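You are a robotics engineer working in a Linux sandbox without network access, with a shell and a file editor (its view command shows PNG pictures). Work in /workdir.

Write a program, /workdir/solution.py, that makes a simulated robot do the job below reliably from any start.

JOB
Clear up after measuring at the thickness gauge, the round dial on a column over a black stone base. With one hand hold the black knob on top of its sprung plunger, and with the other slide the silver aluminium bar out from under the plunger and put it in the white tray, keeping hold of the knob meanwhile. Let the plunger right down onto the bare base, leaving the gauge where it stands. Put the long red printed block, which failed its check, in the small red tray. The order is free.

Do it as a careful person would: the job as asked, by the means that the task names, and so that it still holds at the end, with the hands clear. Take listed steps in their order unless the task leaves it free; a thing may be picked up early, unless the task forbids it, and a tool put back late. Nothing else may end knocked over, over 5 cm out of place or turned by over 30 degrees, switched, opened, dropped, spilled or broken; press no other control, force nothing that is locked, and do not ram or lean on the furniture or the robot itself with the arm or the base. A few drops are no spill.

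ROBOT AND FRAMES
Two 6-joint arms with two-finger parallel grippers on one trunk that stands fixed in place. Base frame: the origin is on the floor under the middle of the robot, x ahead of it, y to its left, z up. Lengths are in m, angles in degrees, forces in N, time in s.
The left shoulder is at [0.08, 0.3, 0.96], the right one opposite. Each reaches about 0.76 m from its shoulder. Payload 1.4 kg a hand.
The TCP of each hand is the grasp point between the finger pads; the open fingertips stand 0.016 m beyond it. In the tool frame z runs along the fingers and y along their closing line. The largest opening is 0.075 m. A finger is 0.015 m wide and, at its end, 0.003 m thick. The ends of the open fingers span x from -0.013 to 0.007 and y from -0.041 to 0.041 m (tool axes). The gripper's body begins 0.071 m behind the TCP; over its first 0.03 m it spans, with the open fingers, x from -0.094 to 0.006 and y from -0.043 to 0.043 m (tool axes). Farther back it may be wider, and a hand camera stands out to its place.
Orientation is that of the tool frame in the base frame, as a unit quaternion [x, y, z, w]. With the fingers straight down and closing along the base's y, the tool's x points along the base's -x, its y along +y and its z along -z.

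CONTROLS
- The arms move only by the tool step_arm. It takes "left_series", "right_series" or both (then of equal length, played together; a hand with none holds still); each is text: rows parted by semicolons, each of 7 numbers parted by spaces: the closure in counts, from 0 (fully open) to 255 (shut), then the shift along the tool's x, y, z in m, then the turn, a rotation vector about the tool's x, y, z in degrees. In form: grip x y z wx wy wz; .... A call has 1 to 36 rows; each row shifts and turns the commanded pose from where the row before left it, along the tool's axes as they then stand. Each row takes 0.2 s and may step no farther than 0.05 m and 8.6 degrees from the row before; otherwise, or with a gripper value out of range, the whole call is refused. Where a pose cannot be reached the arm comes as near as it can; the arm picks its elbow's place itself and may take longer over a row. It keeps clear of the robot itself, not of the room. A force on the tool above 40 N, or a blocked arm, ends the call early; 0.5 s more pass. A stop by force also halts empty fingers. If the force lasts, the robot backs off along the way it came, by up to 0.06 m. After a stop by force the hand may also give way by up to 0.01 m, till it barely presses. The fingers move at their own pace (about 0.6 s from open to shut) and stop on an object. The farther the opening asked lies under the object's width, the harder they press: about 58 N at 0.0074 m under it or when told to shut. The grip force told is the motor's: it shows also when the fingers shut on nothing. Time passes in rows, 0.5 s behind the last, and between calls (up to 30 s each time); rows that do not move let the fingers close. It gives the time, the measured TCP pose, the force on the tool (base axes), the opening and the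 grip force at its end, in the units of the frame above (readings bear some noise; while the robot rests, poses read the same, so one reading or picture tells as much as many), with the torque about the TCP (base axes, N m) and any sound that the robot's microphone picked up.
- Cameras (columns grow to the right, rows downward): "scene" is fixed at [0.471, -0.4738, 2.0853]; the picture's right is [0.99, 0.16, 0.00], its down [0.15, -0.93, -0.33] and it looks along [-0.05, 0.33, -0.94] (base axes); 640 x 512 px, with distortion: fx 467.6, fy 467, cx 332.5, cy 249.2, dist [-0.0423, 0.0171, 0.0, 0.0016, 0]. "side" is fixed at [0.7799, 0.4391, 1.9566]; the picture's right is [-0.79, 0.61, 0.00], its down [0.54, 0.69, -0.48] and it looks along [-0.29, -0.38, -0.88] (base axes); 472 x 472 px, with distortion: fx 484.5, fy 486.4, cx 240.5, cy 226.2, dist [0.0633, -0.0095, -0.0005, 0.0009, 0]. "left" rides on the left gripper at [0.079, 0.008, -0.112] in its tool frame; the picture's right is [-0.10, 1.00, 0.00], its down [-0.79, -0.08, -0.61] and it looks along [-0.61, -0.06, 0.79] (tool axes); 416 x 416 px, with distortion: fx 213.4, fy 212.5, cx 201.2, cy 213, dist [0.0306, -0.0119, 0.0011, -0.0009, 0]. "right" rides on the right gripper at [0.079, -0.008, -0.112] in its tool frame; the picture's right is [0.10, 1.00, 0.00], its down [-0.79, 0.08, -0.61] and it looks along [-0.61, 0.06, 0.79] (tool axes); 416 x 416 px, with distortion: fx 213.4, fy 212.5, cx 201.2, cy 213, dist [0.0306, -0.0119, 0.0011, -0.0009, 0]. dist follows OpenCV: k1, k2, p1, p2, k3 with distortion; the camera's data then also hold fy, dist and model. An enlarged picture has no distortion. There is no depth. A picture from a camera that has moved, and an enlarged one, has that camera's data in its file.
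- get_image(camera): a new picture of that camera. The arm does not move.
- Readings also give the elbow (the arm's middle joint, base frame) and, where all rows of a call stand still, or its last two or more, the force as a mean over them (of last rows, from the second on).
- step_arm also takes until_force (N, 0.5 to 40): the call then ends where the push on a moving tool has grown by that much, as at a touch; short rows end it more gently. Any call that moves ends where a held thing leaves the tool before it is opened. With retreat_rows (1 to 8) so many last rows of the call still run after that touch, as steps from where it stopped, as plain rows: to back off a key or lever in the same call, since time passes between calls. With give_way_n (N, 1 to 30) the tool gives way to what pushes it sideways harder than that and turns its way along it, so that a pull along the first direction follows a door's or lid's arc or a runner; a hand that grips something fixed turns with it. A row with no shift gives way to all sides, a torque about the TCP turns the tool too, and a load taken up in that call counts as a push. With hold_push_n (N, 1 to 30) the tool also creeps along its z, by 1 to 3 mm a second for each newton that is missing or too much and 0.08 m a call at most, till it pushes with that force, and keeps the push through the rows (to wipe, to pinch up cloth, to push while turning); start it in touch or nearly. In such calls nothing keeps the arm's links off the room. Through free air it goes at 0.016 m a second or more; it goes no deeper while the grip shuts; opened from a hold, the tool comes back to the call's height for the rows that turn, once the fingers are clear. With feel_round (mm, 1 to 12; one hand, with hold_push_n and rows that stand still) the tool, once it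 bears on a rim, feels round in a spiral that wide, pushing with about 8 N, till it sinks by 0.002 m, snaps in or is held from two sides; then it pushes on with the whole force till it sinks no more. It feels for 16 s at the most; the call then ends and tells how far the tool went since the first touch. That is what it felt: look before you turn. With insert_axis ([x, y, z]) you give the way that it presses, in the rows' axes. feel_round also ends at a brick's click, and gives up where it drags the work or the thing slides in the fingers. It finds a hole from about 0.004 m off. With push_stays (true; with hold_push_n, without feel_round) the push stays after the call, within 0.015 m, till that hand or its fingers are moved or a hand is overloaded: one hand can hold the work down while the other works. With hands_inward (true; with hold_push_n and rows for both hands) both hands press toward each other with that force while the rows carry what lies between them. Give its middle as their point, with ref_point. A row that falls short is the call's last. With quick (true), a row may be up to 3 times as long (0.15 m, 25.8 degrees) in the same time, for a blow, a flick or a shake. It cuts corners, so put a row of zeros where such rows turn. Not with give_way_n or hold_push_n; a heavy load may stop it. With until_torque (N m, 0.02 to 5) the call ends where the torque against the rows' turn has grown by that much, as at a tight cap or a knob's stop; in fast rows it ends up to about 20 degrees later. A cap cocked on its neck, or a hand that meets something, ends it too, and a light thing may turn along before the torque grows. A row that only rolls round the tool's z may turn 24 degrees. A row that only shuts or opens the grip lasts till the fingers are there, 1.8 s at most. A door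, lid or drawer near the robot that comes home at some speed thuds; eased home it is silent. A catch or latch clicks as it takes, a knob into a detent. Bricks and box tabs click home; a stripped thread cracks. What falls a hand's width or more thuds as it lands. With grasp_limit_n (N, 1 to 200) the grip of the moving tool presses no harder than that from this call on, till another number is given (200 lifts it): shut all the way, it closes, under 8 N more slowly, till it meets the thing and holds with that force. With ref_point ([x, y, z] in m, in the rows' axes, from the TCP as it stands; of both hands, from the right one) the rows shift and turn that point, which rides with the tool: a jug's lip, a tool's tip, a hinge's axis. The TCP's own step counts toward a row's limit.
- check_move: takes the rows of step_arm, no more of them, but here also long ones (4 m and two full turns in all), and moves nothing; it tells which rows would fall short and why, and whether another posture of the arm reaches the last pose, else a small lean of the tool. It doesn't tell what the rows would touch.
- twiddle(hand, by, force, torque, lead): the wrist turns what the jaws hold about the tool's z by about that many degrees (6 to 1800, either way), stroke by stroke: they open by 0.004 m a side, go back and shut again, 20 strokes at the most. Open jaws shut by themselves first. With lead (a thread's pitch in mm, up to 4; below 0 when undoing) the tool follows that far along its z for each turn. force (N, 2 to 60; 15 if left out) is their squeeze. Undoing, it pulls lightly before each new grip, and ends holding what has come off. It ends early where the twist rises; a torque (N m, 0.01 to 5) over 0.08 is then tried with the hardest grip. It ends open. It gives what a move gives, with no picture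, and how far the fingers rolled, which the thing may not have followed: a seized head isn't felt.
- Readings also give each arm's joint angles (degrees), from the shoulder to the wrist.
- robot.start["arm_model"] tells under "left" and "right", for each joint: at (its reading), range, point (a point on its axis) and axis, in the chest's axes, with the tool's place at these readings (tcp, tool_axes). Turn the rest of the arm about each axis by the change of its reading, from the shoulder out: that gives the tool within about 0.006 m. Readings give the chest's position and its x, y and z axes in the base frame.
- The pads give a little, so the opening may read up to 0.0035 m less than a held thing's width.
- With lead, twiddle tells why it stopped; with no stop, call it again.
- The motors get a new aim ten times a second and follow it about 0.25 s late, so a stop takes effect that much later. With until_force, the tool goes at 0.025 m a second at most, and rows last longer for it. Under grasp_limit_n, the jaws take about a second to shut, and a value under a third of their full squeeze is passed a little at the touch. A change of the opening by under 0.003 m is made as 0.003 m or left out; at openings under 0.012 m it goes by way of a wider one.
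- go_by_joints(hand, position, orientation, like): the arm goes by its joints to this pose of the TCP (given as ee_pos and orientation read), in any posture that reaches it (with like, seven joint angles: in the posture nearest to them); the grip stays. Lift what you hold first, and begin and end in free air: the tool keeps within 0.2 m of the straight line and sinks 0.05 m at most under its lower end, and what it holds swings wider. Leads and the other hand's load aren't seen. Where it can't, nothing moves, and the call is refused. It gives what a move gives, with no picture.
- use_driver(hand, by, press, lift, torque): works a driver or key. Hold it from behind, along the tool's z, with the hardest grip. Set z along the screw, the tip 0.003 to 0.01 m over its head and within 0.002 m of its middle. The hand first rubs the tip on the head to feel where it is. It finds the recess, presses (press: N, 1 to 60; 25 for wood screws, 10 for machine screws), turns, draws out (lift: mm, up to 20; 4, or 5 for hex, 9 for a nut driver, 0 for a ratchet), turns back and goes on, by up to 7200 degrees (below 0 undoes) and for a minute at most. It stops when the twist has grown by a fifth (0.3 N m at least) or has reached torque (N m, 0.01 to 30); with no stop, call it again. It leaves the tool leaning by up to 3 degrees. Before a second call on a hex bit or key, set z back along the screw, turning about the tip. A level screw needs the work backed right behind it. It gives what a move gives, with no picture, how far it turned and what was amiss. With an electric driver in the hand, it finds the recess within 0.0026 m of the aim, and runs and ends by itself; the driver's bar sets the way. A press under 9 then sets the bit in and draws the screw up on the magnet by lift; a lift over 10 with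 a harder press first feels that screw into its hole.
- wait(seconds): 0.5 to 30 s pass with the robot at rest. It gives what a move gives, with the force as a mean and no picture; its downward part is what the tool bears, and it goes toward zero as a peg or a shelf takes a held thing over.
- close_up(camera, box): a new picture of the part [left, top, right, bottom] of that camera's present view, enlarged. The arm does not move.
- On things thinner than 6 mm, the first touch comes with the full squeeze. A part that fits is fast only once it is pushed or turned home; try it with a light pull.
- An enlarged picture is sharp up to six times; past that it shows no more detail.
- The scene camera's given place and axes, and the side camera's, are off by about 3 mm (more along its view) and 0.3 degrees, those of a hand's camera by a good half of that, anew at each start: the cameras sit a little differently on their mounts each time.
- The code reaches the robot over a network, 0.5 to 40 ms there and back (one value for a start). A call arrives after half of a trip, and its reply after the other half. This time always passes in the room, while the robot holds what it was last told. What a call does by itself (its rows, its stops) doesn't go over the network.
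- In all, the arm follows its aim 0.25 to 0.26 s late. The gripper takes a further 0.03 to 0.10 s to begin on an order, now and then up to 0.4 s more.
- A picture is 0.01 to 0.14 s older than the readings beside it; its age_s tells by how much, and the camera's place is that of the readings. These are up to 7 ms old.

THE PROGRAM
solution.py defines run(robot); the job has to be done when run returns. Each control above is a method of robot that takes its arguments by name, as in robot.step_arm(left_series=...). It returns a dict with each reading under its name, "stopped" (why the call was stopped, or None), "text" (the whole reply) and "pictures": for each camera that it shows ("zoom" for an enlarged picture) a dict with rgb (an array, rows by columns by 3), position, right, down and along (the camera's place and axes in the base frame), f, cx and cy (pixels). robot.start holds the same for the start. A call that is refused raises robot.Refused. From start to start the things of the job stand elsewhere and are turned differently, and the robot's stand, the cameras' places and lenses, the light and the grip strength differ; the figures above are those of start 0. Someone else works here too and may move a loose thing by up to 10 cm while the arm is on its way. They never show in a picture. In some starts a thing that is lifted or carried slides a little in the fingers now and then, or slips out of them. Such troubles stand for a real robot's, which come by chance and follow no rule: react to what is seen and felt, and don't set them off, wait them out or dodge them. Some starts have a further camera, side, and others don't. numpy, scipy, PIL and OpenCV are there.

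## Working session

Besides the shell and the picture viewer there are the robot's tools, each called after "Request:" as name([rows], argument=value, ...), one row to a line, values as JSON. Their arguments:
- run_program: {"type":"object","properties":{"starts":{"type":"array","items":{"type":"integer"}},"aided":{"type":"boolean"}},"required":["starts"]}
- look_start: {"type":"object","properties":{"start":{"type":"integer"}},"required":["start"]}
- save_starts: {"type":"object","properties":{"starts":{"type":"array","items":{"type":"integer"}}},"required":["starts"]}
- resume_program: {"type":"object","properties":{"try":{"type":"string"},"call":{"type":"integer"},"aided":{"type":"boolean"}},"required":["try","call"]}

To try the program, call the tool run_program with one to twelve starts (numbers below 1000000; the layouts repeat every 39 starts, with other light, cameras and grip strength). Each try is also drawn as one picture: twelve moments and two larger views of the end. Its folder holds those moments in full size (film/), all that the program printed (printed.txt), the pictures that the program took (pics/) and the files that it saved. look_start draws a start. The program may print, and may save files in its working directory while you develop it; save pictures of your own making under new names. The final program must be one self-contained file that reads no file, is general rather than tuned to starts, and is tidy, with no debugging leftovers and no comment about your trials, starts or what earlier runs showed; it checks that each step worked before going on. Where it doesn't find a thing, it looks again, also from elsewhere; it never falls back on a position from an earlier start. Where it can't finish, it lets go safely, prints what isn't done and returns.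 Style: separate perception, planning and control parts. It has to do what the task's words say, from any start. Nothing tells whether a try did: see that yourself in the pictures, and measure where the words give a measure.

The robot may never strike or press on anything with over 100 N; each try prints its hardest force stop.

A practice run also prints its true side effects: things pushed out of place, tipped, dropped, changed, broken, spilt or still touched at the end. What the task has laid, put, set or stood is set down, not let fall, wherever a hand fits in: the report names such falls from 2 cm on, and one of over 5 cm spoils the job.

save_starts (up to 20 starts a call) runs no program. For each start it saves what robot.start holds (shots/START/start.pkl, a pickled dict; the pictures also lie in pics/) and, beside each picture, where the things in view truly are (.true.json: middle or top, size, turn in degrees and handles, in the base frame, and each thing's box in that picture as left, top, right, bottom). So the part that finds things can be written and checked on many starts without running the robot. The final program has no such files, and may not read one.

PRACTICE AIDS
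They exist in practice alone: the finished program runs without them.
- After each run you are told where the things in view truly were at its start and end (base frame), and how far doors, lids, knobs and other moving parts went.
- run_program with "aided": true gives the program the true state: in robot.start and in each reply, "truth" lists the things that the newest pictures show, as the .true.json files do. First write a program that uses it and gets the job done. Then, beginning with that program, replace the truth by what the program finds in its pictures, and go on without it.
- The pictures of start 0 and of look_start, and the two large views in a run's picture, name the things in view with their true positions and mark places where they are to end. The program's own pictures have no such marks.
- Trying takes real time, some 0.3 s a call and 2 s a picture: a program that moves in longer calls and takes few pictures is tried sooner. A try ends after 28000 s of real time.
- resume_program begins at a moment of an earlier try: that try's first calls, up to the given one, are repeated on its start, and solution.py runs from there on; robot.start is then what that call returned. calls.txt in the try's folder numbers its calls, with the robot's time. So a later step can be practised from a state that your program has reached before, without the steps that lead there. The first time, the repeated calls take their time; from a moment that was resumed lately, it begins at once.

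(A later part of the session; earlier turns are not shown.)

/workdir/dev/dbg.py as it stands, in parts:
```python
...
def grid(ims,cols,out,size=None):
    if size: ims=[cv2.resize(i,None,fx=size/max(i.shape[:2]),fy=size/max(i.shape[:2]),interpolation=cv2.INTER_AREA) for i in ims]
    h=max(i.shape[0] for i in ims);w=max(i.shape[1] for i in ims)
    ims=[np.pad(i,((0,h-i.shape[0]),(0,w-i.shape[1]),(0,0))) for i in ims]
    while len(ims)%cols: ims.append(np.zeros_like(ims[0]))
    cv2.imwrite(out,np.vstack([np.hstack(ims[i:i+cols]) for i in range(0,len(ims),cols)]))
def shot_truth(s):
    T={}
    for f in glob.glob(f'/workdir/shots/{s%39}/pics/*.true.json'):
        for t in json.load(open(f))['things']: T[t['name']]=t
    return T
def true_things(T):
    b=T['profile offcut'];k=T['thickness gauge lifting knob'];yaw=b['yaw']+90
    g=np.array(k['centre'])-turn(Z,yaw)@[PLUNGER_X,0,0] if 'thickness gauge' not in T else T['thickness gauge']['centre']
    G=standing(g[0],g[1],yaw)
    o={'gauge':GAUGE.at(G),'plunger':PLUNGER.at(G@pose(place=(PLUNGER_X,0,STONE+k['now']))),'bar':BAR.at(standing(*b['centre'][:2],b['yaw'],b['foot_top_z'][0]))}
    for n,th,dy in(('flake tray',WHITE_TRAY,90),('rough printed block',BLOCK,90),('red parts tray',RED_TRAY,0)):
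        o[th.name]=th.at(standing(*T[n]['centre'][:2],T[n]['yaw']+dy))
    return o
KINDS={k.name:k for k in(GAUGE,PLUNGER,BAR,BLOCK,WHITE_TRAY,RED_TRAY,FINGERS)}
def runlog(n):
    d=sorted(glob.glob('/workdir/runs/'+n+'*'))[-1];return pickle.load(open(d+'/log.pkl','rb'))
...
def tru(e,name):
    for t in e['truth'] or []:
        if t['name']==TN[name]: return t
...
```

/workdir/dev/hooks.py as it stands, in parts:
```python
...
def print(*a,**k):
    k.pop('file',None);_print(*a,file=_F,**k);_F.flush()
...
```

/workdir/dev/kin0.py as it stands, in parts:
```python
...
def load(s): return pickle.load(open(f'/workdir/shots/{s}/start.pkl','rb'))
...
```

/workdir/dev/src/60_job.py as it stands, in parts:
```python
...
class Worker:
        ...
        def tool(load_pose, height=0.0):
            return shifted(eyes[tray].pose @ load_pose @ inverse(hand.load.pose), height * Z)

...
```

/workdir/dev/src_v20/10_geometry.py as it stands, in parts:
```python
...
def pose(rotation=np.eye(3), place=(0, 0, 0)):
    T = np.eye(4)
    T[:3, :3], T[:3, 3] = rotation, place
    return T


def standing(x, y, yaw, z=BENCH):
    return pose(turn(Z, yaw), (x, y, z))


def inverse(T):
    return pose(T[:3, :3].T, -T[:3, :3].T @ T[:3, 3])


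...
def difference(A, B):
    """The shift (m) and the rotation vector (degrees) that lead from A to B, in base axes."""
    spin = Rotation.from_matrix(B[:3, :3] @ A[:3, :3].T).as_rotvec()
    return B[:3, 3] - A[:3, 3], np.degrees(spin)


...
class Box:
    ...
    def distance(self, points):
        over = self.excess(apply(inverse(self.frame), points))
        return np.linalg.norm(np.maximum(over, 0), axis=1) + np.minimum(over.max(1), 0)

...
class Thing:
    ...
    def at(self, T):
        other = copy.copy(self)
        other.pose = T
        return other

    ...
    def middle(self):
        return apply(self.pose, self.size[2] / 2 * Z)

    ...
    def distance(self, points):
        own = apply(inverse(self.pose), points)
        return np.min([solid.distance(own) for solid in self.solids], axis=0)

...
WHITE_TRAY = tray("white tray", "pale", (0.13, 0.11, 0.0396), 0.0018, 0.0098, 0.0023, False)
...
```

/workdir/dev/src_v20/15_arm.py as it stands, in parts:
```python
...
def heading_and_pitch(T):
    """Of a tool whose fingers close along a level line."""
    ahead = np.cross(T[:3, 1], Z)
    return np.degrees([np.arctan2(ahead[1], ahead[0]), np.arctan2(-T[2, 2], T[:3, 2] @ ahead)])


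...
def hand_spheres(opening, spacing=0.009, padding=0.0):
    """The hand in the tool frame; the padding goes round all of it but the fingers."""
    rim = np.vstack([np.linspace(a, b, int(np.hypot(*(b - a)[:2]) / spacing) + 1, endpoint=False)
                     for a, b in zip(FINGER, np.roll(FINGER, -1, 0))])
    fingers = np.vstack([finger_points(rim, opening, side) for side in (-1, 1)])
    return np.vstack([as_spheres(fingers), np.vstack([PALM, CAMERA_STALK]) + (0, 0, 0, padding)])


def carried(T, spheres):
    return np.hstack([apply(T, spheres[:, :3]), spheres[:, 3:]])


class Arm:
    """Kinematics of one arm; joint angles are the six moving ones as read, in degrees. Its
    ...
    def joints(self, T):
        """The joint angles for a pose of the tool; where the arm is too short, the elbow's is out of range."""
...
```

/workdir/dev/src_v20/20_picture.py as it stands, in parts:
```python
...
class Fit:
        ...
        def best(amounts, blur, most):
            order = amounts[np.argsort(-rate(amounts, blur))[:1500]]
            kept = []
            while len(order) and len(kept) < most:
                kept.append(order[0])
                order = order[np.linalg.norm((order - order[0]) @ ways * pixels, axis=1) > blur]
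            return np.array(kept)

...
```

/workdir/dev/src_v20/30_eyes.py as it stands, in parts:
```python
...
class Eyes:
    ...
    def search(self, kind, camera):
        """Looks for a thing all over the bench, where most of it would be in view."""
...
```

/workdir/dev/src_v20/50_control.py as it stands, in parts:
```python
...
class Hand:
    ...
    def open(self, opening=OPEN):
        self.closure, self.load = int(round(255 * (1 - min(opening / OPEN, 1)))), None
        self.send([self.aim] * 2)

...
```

```bash
cd /workdir/dev; export OMP_NUM_THREADS=1 PYTHONPATH=.:$PYTHONPATH; cat > /tmp/p823.py <<'E'
from dbg import *
L=runlog('038_start823')
e=L['fits'][71]
T,R,q,op=e['hands']['right'];print(T[:3,3],R[:3,3],q,op,heading_and_pitch(T),heading_and_pitch(R))
for f in L['follow'][-8:]:
    print(f[0],'%.1f'%f[1],len(f[2]),f[3],f[5],f[8])
a=Arm('right')
# link offsets guess
tr=WHITE_TRAY.at(standing(0.687,-0.154,66))
dq=a.joints(T)-q;print('dq',dq)
for f in L['follow'][-4:-2]:
  print(f[1])
  for p in f[2]:
    P=a.tool(p+dq);H=carried(P,hand_spheres(op));print(p,P[:3,3],'%.1f'%(1000*(tr.distance(H[:,:3])-H[:,3]).min()),'low %.3f'%(H[:,2]-H[:,3]).min(), 'pitch %.0f'%heading_and_pitch(P)[1])
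E
python /tmp/p823.py
```

```text
[ 0.6315 -0.2143  0.8924] [ 0.6372 -0.213   0.8829] [ 14.9875  52.6163  57.6067  34.3095 119.1595  24.2792] 0.0203 [-23.303   42.1343] [-21.6922  45.7728]
right 381.4 1 [ 15.6617  52.4001  59.8813  24.8652 119.4097  23.2655] [-1.2103  2.4892 -3.      3.     -0.0088 -0.8484] [-3.2, 1.0, 5.9]
right 383.4 1 [ 15.0416  52.5922  61.2293  25.2453 119.1992  24.1737] [-1.0083  2.3394 -3.      3.      0.1136 -1.2132] [2.7, 0.3, 2.9]
right 384.3 1 [ 15.0413  52.5107  61.3317  25.2742 119.0976  24.2186] [-0.8757  2.1731 -3.      3.      0.1944 -1.2955] [4.3, 2.2, 2.5]
right 386.2 6 [ 14.9875  52.6163  57.6067  34.3095 119.1595  24.2792] [-0.8381  1.2907 -3.      1.7708  0.1511 -1.3379] [-3.7, -1.1, -1.5]
right 389.1 9 [ 14.9166  43.0123  74.7468  29.0231 118.8755  24.3094] [-0.7884  0.3136 -3.      1.2712  0.3498 -1.359 ] [5.0, 2.4, 0.7]
right 398.5 17 [-30.2728 -14.1752 107.1461  58.7238  91.9361  -1.6028] [-0.5975 -0.2638 -1.0023 -1.3354 -1.0054 -0.2371] [-1.7, 2.9, -2.4]
left 399.5 1 [-29.927  -14.6895 110.3339  55.1196  90.0076   0.1158] [-0.3424 -0.2232  0.0605 -0.4074 -0.0562 -0.035 ] [-3.1, -0.5, -2.5]
right 400.6 2 [-30.0048 -14.4689 108.8517  56.123   90.7445  -0.8267] [-0.5941 -0.6356 -0.1984 -2.1215 -1.5266  0.3416] [1.8, -1.6, 2.4]
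dq [-0.1411 -6.5219 11.4937 -9.5241 -0.1968  1.8625]
389.1
[ 14.9875  52.0925  58.4163  34.0238 119.1595  24.2792] [ 0.6296 -0.2148  0.8929] -0.3 low 0.877 pitch 42
[ 14.9875  51.0449  60.0353  33.4523 119.1595  24.2792] [ 0.6258 -0.2158  0.8938] -0.6 low 0.878 pitch 42
[ 14.9875  49.4735  62.4639  32.5952 119.1595  24.2792] [ 0.62   -0.2173  0.8952] 3.5 low 0.879 pitch 42
[ 14.9875  47.902   64.8925  31.7381 119.1595  24.2792] [ 0.6139 -0.2189  0.8964] 8.4 low 0.881 pitch 42
[ 14.9875  46.3306  67.321   30.8809 119.1595  24.2792] [ 0.6077 -0.2206  0.8974] 13.7 low 0.882 pitch 42
[ 14.9875  44.7592  69.7496  30.0238 119.1595  24.2792] [ 0.6013 -0.2223  0.8983] 18.3 low 0.883 pitch 42
[ 14.9875  43.1878  72.1782  29.1666 119.1595  24.2792] [ 0.5947 -0.224   0.8991] 22.6 low 0.883 pitch 42
[ 14.9875  42.1401  73.7972  28.5952 119.1595  24.2792] [ 0.5903 -0.2252  0.8995] 25.5 low 0.884 pitch 42
[ 14.9875  41.6163  74.6067  28.3095 119.1595  24.2792] [ 0.588  -0.2258  0.8997] 27.0 low 0.884 pitch 42
398.5
[ 14.9166  40.649   76.1829  30.0814 117.6992  23.319 ] [ 0.5752 -0.2264  0.8938] 33.8 low 0.877 pitch 45
[ 14.9166  35.9241  79.0542  32.1971 115.3474  21.3391] [ 0.558  -0.2255  0.9108] 47.5 low 0.894 pitch 46
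[ 14.9166  28.8374  83.3607  35.3704 111.82    18.3695] [ 0.5299 -0.2248  0.9338] 77.8 low 0.917 pitch 48
[ 14.9166  21.7418  87.6726  38.5477 108.2882  15.3962] [ 0.4996 -0.2246  0.9536] 111.6 low 0.937 pitch 50
[ 14.9166  14.6241  91.9979  41.7349 104.7454  12.4136] [ 0.4674 -0.2249  0.97  ] 147.0 low 0.953 pitch 51
[ 14.9166   7.4672  96.347   44.9396 101.183    9.4146] [ 0.4337 -0.2255  0.9829] 182.9 low 0.966 pitch 53
[ 14.9166   0.2515 100.7319  48.1707  97.5914   6.3909] [ 0.399  -0.2262  0.9921] 219.0 low 0.975 pitch 54
[ 14.9166  -7.0465 105.1668  51.4386  93.9588   3.3328] [ 0.3636 -0.2271  0.9977] 254.7 low 0.981 pitch 55
[ 14.9166 -14.4537 109.668   54.7554  90.2719   0.2289] [ 0.3279 -0.2279  0.9994] 288.0 low 0.983 pitch 55
[  8.9072 -15.     110.      55.      90.       0.    ] [ 0.3314 -0.2561  0.9994] 289.8 low 0.983 pitch 55
[  2.4227 -15.     110.      55.      90.       0.    ] [ 0.3346 -0.2871  0.9994] 293.8 low 0.983 pitch 55
[ -4.0619 -15.     110.      55.      90.       0.    ] [ 0.3343 -0.3182  0.9994] 304.0 low 0.983 pitch 55
[-10.5464 -15.     110.      55.      90.       0.    ] [ 0.3305 -0.349   0.9994] 319.7 low 0.983 pitch 55
[-17.0309 -15.     110.      55.      90.       0.    ] [ 0.3232 -0.3793  0.9994] 340.7 low 0.983 pitch 55
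[-23.5155 -15.     110.      55.      90.       0.    ] [ 0.3126 -0.4085  0.9994] 365.8 low 0.983 pitch 55
[-27.8385 -15.     110.      55.      90.       0.    ] [ 0.3037 -0.4272  0.9994] 384.3 low 0.983 pitch 55
[-30. -15. 110.  55.  90.   0.] [ 0.2987 -0.4363  0.9994] 393.9 low 0.983 pitch 55
```

```bash
cd /workdir/dev; export OMP_NUM_THREADS=1 PYTHONPATH=.:$PYTHONPATH; cat > /tmp/p823.py <<'E'
from dbg import *
np.set_printoptions(precision=1,suppress=True,linewidth=170)
L=runlog('038_start823')
n=Arm('right')
for k,f in enumerate([f for f in L['follow'] if f[0]=='right']):
    if (f[1]>95 and (k%3==0 or 180<f[1]<345)):
        d=difference(n.tool(f[3]),n.tool(f[6]))
        print(f[0],'%.1f'%f[1],len(f[2]),f[3],'ord-act',f[6]-f[3],1000*d[0],d[1],f[8])
E
python /tmp/p823.py; grep -h "!!" ../runs/038_start823/log.txt
```

```text
right 106.1 6 [ 15.1  54.9  46.6  37.9 119.2  24.4] ord-act [-0.2  0.7 -0.2 -0.   0.4  0.4] [ 0.8 -2.6 -5. ] [-0.1  0.2 -0.7] [-11.6, -4.3, -1.8]
right 109.1 1 [ 15.1  54.1  50.5  35.9 119.3  24.1] ord-act [-0.1  0.  -0.8  0.6  0.1  0.1] [ 1.1 -1.5  4.2] [ 0.  -0.3 -0.2] [-2.7, -0.8, 0.0]
right 112.1 1 [ 14.9  54.   52.6  33.3 119.4  23.9] ord-act [ 0.   1.2 -0.5  0.4  0.   0.3] [-0.5  0.5 -9. ] [-0.1  0.9 -0.2] [6.0, 1.7, 2.3]
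right 117.8 1 [ 15.3  53.7  57.   28.5 119.2  23.8] ord-act [ 0.3 -0.9  0.9  0.1 -0.7 -0.2] [-3.4  4.3  2.5] [0.4 0.3 0.9] [5.3, 1.8, 0.0]
right 120.6 1 [ 16.5  49.2  65.4  23.8 117.6  21.7] ord-act [ 0.3 -0.8  0.8  0.5 -0.8 -0.2] [-4.9  4.4  1.1] [0.3 0.7 1. ] [10.3, 2.9, 1.5]
right 123.5 1 [ 17.6  45.2  72.9  19.8 115.9  19.9] ord-act [ 0.3 -0.7  0.3  1.  -0.8 -0.4] [-4.5  3.6  1.8] [0.1 0.8 1.1] [-3.5, -1.1, -0.5]
right 126.2 1 [ 18.6  42.3  77.8  17.5 113.9  18. ] ord-act [ 0.4 -1.1  1.1  0.4 -0.5 -0.4] [-5.9  3.4  2. ] [-0.1  0.6  1. ] [7.1, 2.7, 0.3]
right 129.0 1 [ 19.8  38.7  84.   14.4 112.3  16.4] ord-act [ 0.3 -0.8  0.4  0.5 -0.7 -0.7] [-3.6  3.2  3.1] [-0.1  0.4  1.2] [6.3, 0.5, 0.3]
right 131.7 1 [ 20.9  35.8  89.1  11.2 110.5  14.5] ord-act [ 0.4 -0.8 -0.1  0.9 -0.5 -0.4] [-2.6  3.9  5.5] [0.  0.1 1. ] [4.9, 2.0, -0.3]
right 134.5 1 [ 22.1  33.2  93.2   9.4 108.4  12.5] ord-act [ 0.4 -0.9  0.   0.4 -0.3 -0.1] [-1.3  3.8  6.7] [ 0.3 -0.4  0.7] [3.4, 1.7, -1.9]
right 139.0 4 [ 22.4  31.   90.   15.3 108.2  12.5] ord-act [ 0.2 -0.9 -1.   0.8 -0.1 -0.1] [ 2.   3.2 12.7] [ 0.4 -1.   0.4] [0.1, -0.8, -2.4]
right 149.5 8 [-2.5  6.  86.9 44.3 90.2 -2.8] ord-act [ 0.5  0.1 -0.6 -0.4  0.4  0.2] [3.3 3.  4.3] [-0.1 -0.9  0.1] [-8.0, -1.1, -5.4]
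right 155.7 1 [-1.7  3.3 99.5  7.4 91.2 -1.9] ord-act [-0.1  0.4 -0.8  0.   0.1  0.1] [ 2.4 -1.4  3.4] [ 0.  -0.4 -0.2] [-5.8, 0.2, -2.7]
right 184.1 1 [-2.   3.4 98.6  8.6 91.  -1.9] ord-act [-0.1  0.3 -1.4  1.   0.1 -0. ] [ 1.4 -1.1  5.2] [-0.1 -0.1 -0.2] [-3.5, 1.5, -4.1]
right 185.7 1 [-1.9  3.9 97.1 10.5 91.1 -1.9] ord-act [-0.2 -0.1 -1.3 -0.   0.  -0. ] [ 2.2 -1.5 11.9] [-0.1 -1.5 -0.2] [-3.1, -0.5, -2.2]
right 186.6 1 [-2.   3.8 96.5 11.  91.1 -1.9] ord-act [-0.2 -1.2 -1.2 -1.1  0.1 -0. ] [ 0.9 -1.7 23.9] [-0.2 -3.5 -0.2] [-0.7, 0.3, -4.5]
right 187.5 1 [-2.   3.6 96.2 11.2 91.  -1.9] ord-act [-0.2 -1.2 -1.3 -1.3  0.2 -0. ] [ 1.5 -2.  24.9] [-0.2 -3.8 -0.3] [1.2, -0.1, -2.4]
right 188.4 1 [-2.   3.6 96.1 11.2 91.  -2. ] ord-act [-0.2 -1.2 -1.4 -1.4  0.2  0. ] [ 1.7 -1.8 26.4] [-0.2 -4.  -0.3] [-2.8, 1.0, -6.6]
right 318.5 1 [-1.9  4.  97.6 10.3 90.9 -1.9] ord-act [-0.2 -1.5 -0.7 -1.8  0.2 -0. ] [ 1.2 -2.5 24.7] [-0.2 -4.  -0.4] [-0.8, -0.3, -2.8]
right 319.4 1 [-1.9  4.  98.8  9.2 90.9 -1.9] ord-act [-0.2 -1.6 -0.2 -2.6  0.3 -0. ] [ 1.7 -2.8 25.2] [-0.3 -4.5 -0.5] [4.2, 0.2, 1.9]
right 320.3 1 [ -2.    4.  100.9   7.   90.9  -1.9] ord-act [-0.2 -1.7 -0.9 -2.2  0.3 -0. ] [ 2.2 -2.7 29.5] [-0.3 -4.8 -0.5] [3.8, 0.4, 1.0]
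right 321.2 1 [ -2.    3.8 102.1   5.3  90.8  -1.9] ord-act [-0.2 -1.6 -0.5 -2.8  0.4 -0. ] [ 2.7 -2.9 27.5] [-0.3 -4.8 -0.5] [2.8, 0.3, 2.6]
right 322.2 1 [ -2.    3.3 103.7   3.1  91.   -1.9] ord-act [-0.3 -1.2 -0.4 -2.3  0.3  0. ] [ 2.6 -3.4 21.8] [-0.2 -3.9 -0.6] [7.4, 0.0, 4.1]
right 323.1 1 [ -2.1   3.4 103.9   2.6  90.7  -1.9] ord-act [-0.2 -0.2 -0.3 -1.3  0.5 -0. ] [ 2.8 -3.4  8.9] [-0.3 -1.8 -0.7] [0.0, 1.1, 4.2]
right 324.0 1 [ -2.    3.3 104.3   2.   90.9  -1.9] ord-act [-0.3 -0.  -0.4 -0.7  0.3 -0.1] [ 2.1 -3.6  5.9] [-0.2 -1.1 -0.6] [-0.1, 1.8, 4.2]
right 324.9 1 [ -2.    3.1 104.8   1.3  90.9  -1.9] ord-act [-0.3  0.2 -0.6  0.2  0.4 -0.1] [ 1.3 -3.7  3.1] [-0.2 -0.3 -0.6] [-3.3, 1.1, 2.7]
right 328.5 8 [ -1.8  -7.1 112.3   6.4  91.2  -1.8] ord-act [-0.4 -1.5 -0.1 -1.4  0.3  0. ] [-0.4 -3.8 17. ] [-0.2 -3.  -0.6] [4.2, 0.7, 1.7]
right 332.5 10 [-29.4 -15.2 110.1  55.5  91.8  -0.2] ord-act [-0.9 -1.1 -0.9 -1.5 -1.8  0.2] [ 6.7 -3.1 12.4] [-0.3 -3.8 -0.1] [2.0, 0.6, -0.6]
right 340.2 15 [ 31.3  40.3  63.2  48.  110.7  29.3] ord-act [-0.2  0.1 -2.6 -0.5  2.  -0.8] [13.2 -1.2 17. ] [-0.4 -3.5 -0.5] [-8.7, -6.2, -3.0]
right 348.7 1 [ 24.9  34.   83.6  22.  113.   19.3] ord-act [-0.6 -1.4 -1.7 -1.4  1.5 -1.3] [14.5 -5.3 28. ] [-0.1 -4.4 -0.7] [4.1, 2.9, 0.1]
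right 351.5 1 [ 24.9  33.8  84.2  21.2 113.3  19.3] ord-act [-0.6 -1.2 -2.3 -1.   1.5 -1.4] [15.5 -5.2 28.8] [-0.2 -4.4 -0.7] [0.1, 0.2, -2.0]
right 354.4 1 [ 25.   34.   86.4  18.  113.8  19.2] ord-act [-0.6  0.2 -1.9 -1.5  1.2 -1.6] [15.  -4.4 14.6] [-0.6 -3.1 -0.3] [1.1, -0.1, 2.2]
right 360.2 1 [ 24.9  35.5  88.   14.3 114.2  18.6] ord-act [-1.   0.7 -3.2 -0.6  1.3 -1.4] [18.6 -6.4 16.4] [-0.6 -3.  -0.9] [-5.3, -2.1, 1.3]
right 363.1 1 [ 23.1  38.1  83.8  15.9 115.   19.2] ord-act [-0.9  0.3 -2.7 -0.6  1.1 -1.4] [16.  -7.5 16.4] [-0.7 -2.8 -0.8] [0.5, 1.8, -0.4]
right 365.8 1 [ 21.6  40.2  80.3  17.4 115.4  19.8] ord-act [-0.9  0.5 -3.  -0.1  1.3 -1.3] [15.2 -8.2 15.9] [-0.9 -2.5 -0.9] [-0.2, 0.2, -0.1]
right 368.6 1 [ 20.4  42.7  76.1  19.4 116.5  20.8] ord-act [-1.1  0.7 -3.5  0.4  1.1 -1.5] [ 15.4 -10.1  15.9] [-1.  -2.2 -0.9] [-6.3, -1.4, -0.1]
right 371.3 1 [ 18.9  45.   71.9  21.4 117.   21.2] ord-act [-1.   1.2 -4.1  1.   1.1 -1. ] [14.5 -9.6 13.6] [-0.9 -1.8 -1.1] [-5.8, -1.4, 0.8]
right 374.1 1 [ 17.7  47.4  68.   22.9 117.8  21.9] ord-act [-1.1  1.9 -4.4  1.9  0.8 -0.8] [ 11.1 -10.8   5.8] [-1.  -0.4 -1.1] [-8.2, -2.9, 1.9]
right 376.8 1 [ 16.5  50.   63.4  24.8 118.4  23. ] ord-act [-1.2  2.8 -4.5  2.8  0.8 -0.9] [  7.  -13.3  -4.1] [-1.5  1.2 -1. ] [-10.3, -1.7, 3.2]
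right 379.6 1 [ 15.7  52.6  59.2  26.  119.3  23.4] ord-act [-1.3  2.9 -3.4  3.   0.3 -0.8] [  1.5 -15.2 -13.5] [-1.4  2.6 -1. ] [-0.7, 2.3, 6.1]
right 383.4 1 [ 15.   52.6  61.2  25.2 119.2  24.2] ord-act [-1.   1.7 -4.3  4.1  0.  -1.2] [  2.2 -11.3   1.7] [-1.2  1.9 -0.2] [2.7, 0.3, 2.9]
right 389.1 9 [ 14.9  43.   74.7  29.  118.9  24.3] ord-act [-0.7 -0.7 -2.9  0.9  0.3 -1.2] [11.1 -5.2 22.2] [-0.3 -2.2  0. ] [5.0, 2.4, 0.7]
 236.4   !! stopped in row 9 (left hand): the held thing left the tool; the commanded pose is now the measured one ['stopped: stopped in row 9 (left hand): the held thing left the tool; the commanded pose is now the measured one']
```

```bash
cd /workdir/dev; export OMP_NUM_THREADS=1 PYTHONPATH=.:$PYTHONPATH; cat > /tmp/stops.py <<'E'
from dbg import *
import re
np.set_printoptions(precision=1,suppress=True,linewidth=170)
for d in sorted(glob.glob('/workdir/runs/0[2-3]*')):
    if not os.path.exists(d+'/log.pkl'): continue
    st=[(float(l.split()[0]),l) for l in open(d+'/log.txt') if '!!' in l and 'stopped in' in l]
    if not st: continue
    try: L=pickle.load(open(d+'/log.pkl','rb'))
    except Exception as e: continue
    for t,l in st[:1]:
        side='left' if '(left hand' in l else 'right' if '(right hand' in l else None
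        if side is None: print(l);continue
        o='right' if side=='left' else 'left';n=Arm(o)
        F=[f for f in L['follow'] if f[0]==o]
        b=[f for f in F if f[1]<t]
        if not b: continue
        off=lambda f:(lambda D:np.r_[1000*D[:3,3],np.degrees(Rotation.from_matrix(D[:3,:3]).as_rotvec())])(inverse(n.tool(f[3]))@n.tool(f[6]))
        print(d[-12:],t,side,l.split('):')[1][:40],'| other at stop',off(b[-1]),'at end',off(F[-1]))
E
python /tmp/stops.py
```

```text
023_start794 170.0 left  the held thing left the tool; the comma | other at stop [-22.4  -2.   -5.8   0.2  -3.6  -0.1] at end [-9.8 -0.1 -4.6 -1.  -3.6  1.3]
026_start498 82.7 right  the held thing left the tool; the comma | other at stop [ 0.1  0.8  0.7 -0.1 -0.6 -0.2] at end [ 2.5  2.6  0.1 -0.3  0.1 -0.4]
029_start498 304.4 right  the held thing left the tool; the comma | other at stop [ 1.4  0.   0.2 -0.3  0.4 -0.2] at end [-2.1 -0.7 -2.4 -0.1 -0.4 -0.1]
033_start556 325.0 left  the held thing left the tool; the comma | other at stop [-2.1 -0.9 -1.7  0.1 -0.4  0.1] at end [2.2 0.2 1.2 0.3 0.3 0.2]
033_start634 283.2 left  the held thing left the tool; the comma | other at stop [ 3.   0.9 -1.7  0.2  0.4  0.1] at end [ 2.1  0.2 -1.3  0.   0.1 -0.1]
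038_start823 236.4 left  the held thing left the tool; the comma | other at stop [-25.2  -2.8  -7.8   0.4  -4.    0.2] at end [-10.7   3.4  -3.2  -1.6  -3.6   1.1]
```

```bash
cd /workdir/dev; export OMP_NUM_THREADS=1 PYTHONPATH=.:$PYTHONPATH; cat > /tmp/audit.py <<'E'
from dbg import *
import re,collections
R=collections.defaultdict(lambda:collections.defaultdict(list))
for d in sorted(glob.glob('/workdir/runs/0[1-3]*')):
    if not os.path.exists(d+'/log.txt') or int(d.split('/')[-1][:3])<14: continue
    s=int(d.split('start')[1]);T=true_things(shot_truth(s));best=collections.defaultdict(float)
    for l in open(d+'/log.txt'):
        if ' put ' in l: break
        m=re.search(r'examine#\d+ (\w+) ([a-z ]+?) (-?[\d.]+) \[([^\]]+)\]',l)
        if m:
            p=np.array(m[4].split(),float)
            if np.linalg.norm((p-T[m[2]].middle)[:2])<0.03 and m[1] in('scene','side'): best[m[2]]=max(best[m[2]],float(m[3]))
    for k in('gauge','red tray','block','white tray'): R[s%39][k].append(best[k])
for k in sorted(R):
    print(k,len(R[k]['gauge']),' | '.join('%s %s'%(n[:5],' '.join('%d'%(100*x) for x in sorted(v)[:4])) for n,v in R[k].items() if min(v)<0.62))
E
python /tmp/audit.py
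```

```text
1 3 
2 1 
3 1 
4 7 
5 3 gauge 52 63 72 | red t 56 63 70 | white 33 70 79
7 6 
9 1 
10 13 red t 61 64 64 64 | block 0 66 66 67 | white 0 74 74 75
14 3 
16 1 
17 1 
19 1 
20 1 red t 61
21 1 
22 1 red t 61
23 1 
24 1 
25 1 
26 2 
27 2 
28 5 
29 2 
30 10 
31 1 
32 5 
33 1 
34 1 
35 1 
36 1 
37 1 
38 2 
```

```bash
cd /workdir/dev; export OMP_NUM_THREADS=1 PYTHONPATH=.:$PYTHONPATH; cat > /tmp/lev.py <<'E'
from dbg import *
import re,collections
R=collections.defaultdict(list)
for d in sorted(glob.glob('/workdir/runs/0[1-3]*')):
    if not os.path.exists(d+'/log.pkl') or int(d.split('/')[-1][:3])<14: continue
    ex=[(int(m[1]),m[2],m[3],float(m[4])) for m in (re.search(r'examine#(\d+) (\w+) ([a-z ]+?) (-?[\d.]+) \[',l) for l in open(d+'/log.txt')) if m]
    L=pickle.load(open(d+'/log.pkl','rb'))
    for k,cam,name,sure in ex:
        if sure<0.42: continue
        e=L['fits'][k]
        if e['end'][0][0]!=name: e=L['fits'][k-1]
        t=tru(e,name)
        if not t or name=='block': continue
        f=KINDS[name].at(e['end'][0][1]);z=KINDS[name].at(e['start'][0][1]).middle[2];eye=e['eye']
        on=lambda ray:(eye+ray*(z-eye[2])/ray[2])[:2]
        up=Rotation.align_vectors([Z],[f.pose[:3,2]])[0].as_matrix()
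        c=np.array(t['centre'][:2]);ray=f.middle-eye
        a,b,c3=[1000*np.linalg.norm(p-c) for p in (on(ray),on(up@ray),(eye+up@ray)[:2])]
        R[cam in('scene','side'),name].append((a,b,c3))
        if cam not in('scene','side'): print(d[-12:],k,cam,name,sure,'%.0f %.0f %.0f'%(a,b,c3))
for k,v in R.items(): print(k,len(v),np.percentile(v,[50,90,98],axis=0).T.round(1).tolist())
E
python /tmp/lev.py
```

```text
014_start202 72 right red tray 0.46 514 517 513
014_start202 73 right red tray 0.52 538 475 476
014_start202 74 right red tray 0.49 490 442 438
014_start202 77 right red tray 0.52 591 560 557
014_start202 197 right red tray 0.53 511 546 548
014_start202 198 right red tray 0.5 493 442 440
014_start202 320 right red tray 0.52 508 519 516
014_start202 321 right red tray 0.65 502 463 458
014_start202 406 right red tray 0.55 516 526 525
014_start202 407 right red tray 0.64 509 472 466
014_start202 445 right red tray 0.49 516 522 516
014_start202 446 right red tray 0.52 594 546 542
014_start202 447 right red tray 0.63 510 472 467
014_start202 485 right red tray 0.52 507 544 545
014_start202 486 right red tray 0.51 537 471 471
014_start202 488 right red tray 0.68 503 439 434
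016_start301 65 right red tray 0.57 600 595 595
016_start301 70 right red tray 0.46 6 25 22
016_start301 193 left red tray 0.48 643 614 613
016_start301 227 left red tray 0.59 65 59 59
016_start301 228 left red tray 0.51 83 81 82
016_start301 230 left red tray 0.5 81 101 103
016_start301 232 left red tray 0.51 63 43 46
016_start301 393 right red tray 0.58 598 586 589
016_start301 525 left red tray 0.43 626 605 604
016_start301 554 left red tray 0.63 68 66 67
018_start394 67 left bar 0.43 644 512 510
018_start394 68 left bar 0.43 593 600 600
018_start394 70 left bar 0.42 746 687 685
018_start394 84 left bar 0.52 776 803 803
018_start394 85 left bar 0.52 778 798 798
018_start394 86 left bar 0.51 777 800 800
018_start394 87 left bar 0.49 772 794 794
018_start394 88 left bar 0.52 776 805 805
018_start394 89 left bar 0.49 815 847 847
018_start394 91 left bar 0.44 1122 1034 1029
018_start397 172 left bar 0.49 822 845 843
018_start397 173 left bar 0.49 792 813 812
018_start397 174 left bar 0.49 796 815 814
018_start397 178 left bar 0.42 1147 1098 1094
018_start397 189 left bar 0.57 330 315 315
018_start397 190 left bar 0.42 374 390 390
018_start397 191 left bar 0.58 301 348 349
018_start397 193 left bar 0.61 301 419 421
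018_start397 195 left bar 0.58 796 357 353
018_start397 220 left bar 0.5 819 841 840
018_start397 221 left bar 0.49 797 816 815
018_start397 222 left bar 0.5 827 834 833
018_start397 223 left bar 0.43 796 800 799
038_start824 54 left white tray 0.46 84 22 25
038_start824 73 left white tray 0.48 306 290 299
038_start824 97 left white tray 0.43 77 40 40
038_start824 108 left white tray 0.43 295 289 291
038_start824 119 left white tray 0.67 93 8 6
038_start824 161 left white tray 0.6 252 247 247
(True, 'gauge') 266 [[3.8, 6.7, 10.0], [3.2, 5.5, 9.1], [6.0, 9.6, 11.8]]
(True, 'red tray') 485 [[4.4, 7.9, 11.7], [5.7, 9.5, 12.0], [8.1, 11.9, 15.1]]
(True, 'white tray') 463 [[4.7, 7.4, 12.0], [3.5, 6.5, 10.1], [3.8, 6.4, 9.9]]
(False, 'red tray') 26 [[509.6, 598.8, 634.5], [473.8, 590.5, 609.6], [473.4, 592.2, 608.8]]
(True, 'bar') 39 [[306.6, 483.1, 779.3], [306.7, 482.7, 777.7], [306.7, 482.7, 776.8]]
(False, 'bar') 23 [[777.6, 826.3, 1136.2], [800.3, 846.5, 1070.1], [799.7, 846.3, 1065.3]]
(False, 'white tray') 6 [[172.6, 300.7, 305.3], [143.4, 289.6, 290.3], [143.3, 295.2, 298.3]]
```

```bash
cd /workdir/dev; export OMP_NUM_THREADS=1 PYTHONPATH=.:$PYTHONPATH; cat > /tmp/fp.py <<'E'
from dbg import *
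import re,collections
ims=[]
for d in sorted(glob.glob('/workdir/runs/0[1-3]*')):
    if not os.path.exists(d+'/log.pkl') or int(d.split('/')[-1][:3])<14: continue
    ex=[(int(m[1]),m[2],m[3],float(m[4]),np.array(m[5].split(),float)) for m in (re.search(r'examine#(\d+) (\w+) ([a-z ]+?) (-?[\d.]+) \[([^\]]+)\]',l) for l in open(d+'/log.txt')) if m]
    L=pickle.load(open(d+'/log.pkl','rb'));seen=[]
    for k,cam,name,sure,p in ex:
        if sure<0.48: continue
        e=L['fits'][k]
        if e['end'][0][0]!=name: k-=1;e=L['fits'][k]
        t=tru(e,name)
        if t and np.linalg.norm(p[:2]-t['centre'][:2])<0.11: continue
        if any(c==cam and np.linalg.norm(p-q)<0.06 for c,q in seen): continue
        seen.append((cam,p));print(d[-12:],k,cam,name,sure,p,t and t['centre'])
        ims.append(cv2.imread(d+'/fit%03d.jpg'%k))
grid(ims[:36],6,'/workdir/view/a.png',230)
E
python /tmp/fp.py
```

```text
014_start155 26 scene gauge 0.78 [ 0.574 -0.023  0.975] None
014_start202 73 right red tray 0.52 [ 0.871 -0.242  0.873] [0.336, -0.298, 1.01]
014_start202 145 right block 0.48 [ 0.406 -0.642  0.872] [0.27, -0.485, 1.007]
014_start202 161 right block 0.62 [ 0.801 -0.256  0.872] [0.313, -0.176, 1.007]
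014_start202 274 right block 0.51 [ 0.331 -0.617  0.872] [0.268, -0.486, 1.006]
014_start202 409 side block 0.55 [ 0.929 -0.262  0.872] [0.337, -0.301, 1.004]
015_start241 37 side block 0.5 [ 0.91  -0.195  0.872] [0.582, -0.603, 0.872]
015_start255 20 scene gauge 0.73 [0.531 0.032 0.975] None
015_start256 30 scene gauge 0.68 [0.581 0.031 0.975] None
015_start256 43 scene bar 0.59 [0.489 0.566 0.87 ] [0.552, 0.119, 0.895]
015_start256 47 scene bar 0.51 [0.496 0.627 0.87 ] [0.552, 0.119, 0.895]
015_start257 43 scene gauge 0.76 [0.576 0.029 0.975] None
015_start258 18 scene gauge 0.73 [0.577 0.033 0.975] None
016_start299 54 scene gauge 0.74 [ 0.531 -0.018  0.975] None
016_start300 23 scene gauge 0.73 [0.577 0.023 0.975] None
016_start301 65 right red tray 0.57 [0.873 0.123 0.873] [0.617, -0.419, 0.873]
016_start301 193 left red tray 0.48 [0.982 0.111 0.873] [0.617, -0.419, 0.873]
016_start302 26 scene block 0.48 [ 0.638 -0.256  0.872] None
016_start302 53 scene red tray 0.68 [ 0.603 -0.352  0.873] None
016_start302 79 scene white tray 0.8 [0.554 0.219 0.88 ] None
016_start304 44 scene bar 0.52 [0.8   0.689 0.87 ] [0.266, 0.096, 0.01]
016_start304 45 scene bar 0.58 [0.56 0.26 0.87] [0.266, 0.096, 0.01]
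016_start304 47 scene bar 0.72 [0.561 0.18  0.87 ] [0.266, 0.096, 0.01]
016_start306 27 scene gauge 0.74 [0.535 0.034 0.975] None
017_start299 86 scene gauge 0.74 [ 0.531 -0.018  0.975] None
017_start300 30 scene gauge 0.73 [0.577 0.023 0.975] None
017_start301 21 scene gauge 0.75 [ 0.526 -0.023  0.975] None
017_start302 74 side white tray 0.56 [0.517 0.154 0.88 ] [0.63, 0.3, 0.88]
017_start307 35 scene gauge 0.69 [ 0.533 -0.019  0.975] None
018_start391 24 scene gauge 0.75 [0.579 0.027 0.975] None
018_start394 84 left bar 0.52 [0.768 0.443 0.87 ] [0.605, -0.316, 0.91]
018_start397 172 left bar 0.49 [0.74  0.431 0.87 ] [0.557, -0.371, 0.91]
018_start397 189 left bar 0.57 [ 0.641 -0.691  0.87 ] [0.557, -0.371, 0.91]
018_start397 195 left bar 0.58 [ 1.347 -0.464  0.87 ] [0.557, -0.371, 0.91]
018_start428 40 scene gauge 0.77 [ 0.576 -0.023  0.975] None
023_start794 25 scene gauge 0.72 [ 0.533 -0.018  0.975] None
023_start794 26 side gauge 0.72 [ 0.53  -0.021  0.975] None
023_start808 22 scene gauge 0.7 [ 0.521 -0.02   0.975] None
023_start808 23 side gauge 0.75 [ 0.529 -0.019  0.975] None
024_start469 35 scene gauge 0.75 [0.579 0.026 0.975] None
024_start469 36 side gauge 0.63 [0.58  0.025 0.975] None
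024_start470 34 scene gauge 0.69 [ 0.533 -0.022  0.975] None
024_start470 35 side gauge 0.7 [ 0.531 -0.02   0.975] None
024_start482 22 scene gauge 0.73 [ 0.532 -0.018  0.975] None
024_start482 23 side gauge 0.74 [ 0.53  -0.017  0.975] None
024_start496 27 scene gauge 0.77 [ 0.53  -0.02   0.975] None
024_start496 28 side gauge 0.75 [ 0.529 -0.018  0.975] None
025_start508 49 scene gauge 0.76 [0.576 0.031 0.975] None
025_start508 50 side gauge 0.73 [0.576 0.035 0.975] None
025_start521 37 scene gauge 0.71 [ 0.531 -0.021  0.975] None
025_start521 38 side gauge 0.71 [ 0.535 -0.018  0.975] None
025_start535 29 scene gauge 0.78 [ 0.531 -0.023  0.975] None
025_start535 30 side gauge 0.74 [ 0.531 -0.021  0.975] None
026_start498 40 scene gauge 0.67 [ 0.605 -0.283  0.975] None
026_start498 41 side gauge 0.74 [ 0.613 -0.281  0.975] None
026_start537 23 scene gauge 0.68 [ 0.606 -0.281  0.975] None
026_start537 24 side gauge 0.76 [ 0.61  -0.277  0.975] None
027_start498 22 scene gauge 0.67 [ 0.605 -0.283  0.975] None
027_start498 23 side gauge 0.74 [ 0.613 -0.281  0.975] None
027_start537 39 scene gauge 0.68 [ 0.606 -0.281  0.975] None
027_start537 40 side gauge 0.76 [ 0.61  -0.277  0.975] None
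028_start498 21 scene gauge 0.67 [ 0.605 -0.283  0.975] None
028_start498 22 side gauge 0.73 [ 0.613 -0.281  0.975] None
028_start537 21 scene gauge 0.68 [ 0.606 -0.281  0.975] None
028_start537 22 side gauge 0.76 [ 0.61  -0.277  0.975] None
029_start498 21 scene gauge 0.67 [ 0.605 -0.283  0.975] None
029_start498 22 side gauge 0.74 [ 0.613 -0.281  0.975] None
029_start576 21 scene gauge 0.72 [ 0.603 -0.286  0.975] None
029_start576 22 side gauge 0.74 [ 0.603 -0.284  0.975] None
030_start517 22 scene gauge 0.75 [ 0.54  -0.355  0.975] None
030_start517 23 side gauge 0.68 [ 0.536 -0.35   0.975] None
031_start556 23 scene gauge 0.72 [ 0.544 -0.355  0.975] None
031_start556 24 side gauge 0.7 [ 0.537 -0.357  0.975] None
031_start595 23 scene gauge 0.71 [ 0.539 -0.359  0.975] None
031_start595 24 side gauge 0.71 [ 0.54  -0.352  0.975] None
038_start824 73 left white tray 0.48 [0.695 0.028 0.88 ] [0.563, 0.304, 0.88]
038_start824 161 left white tray 0.6 [0.528 0.077 0.88 ] [0.569, 0.325, 0.88]
```

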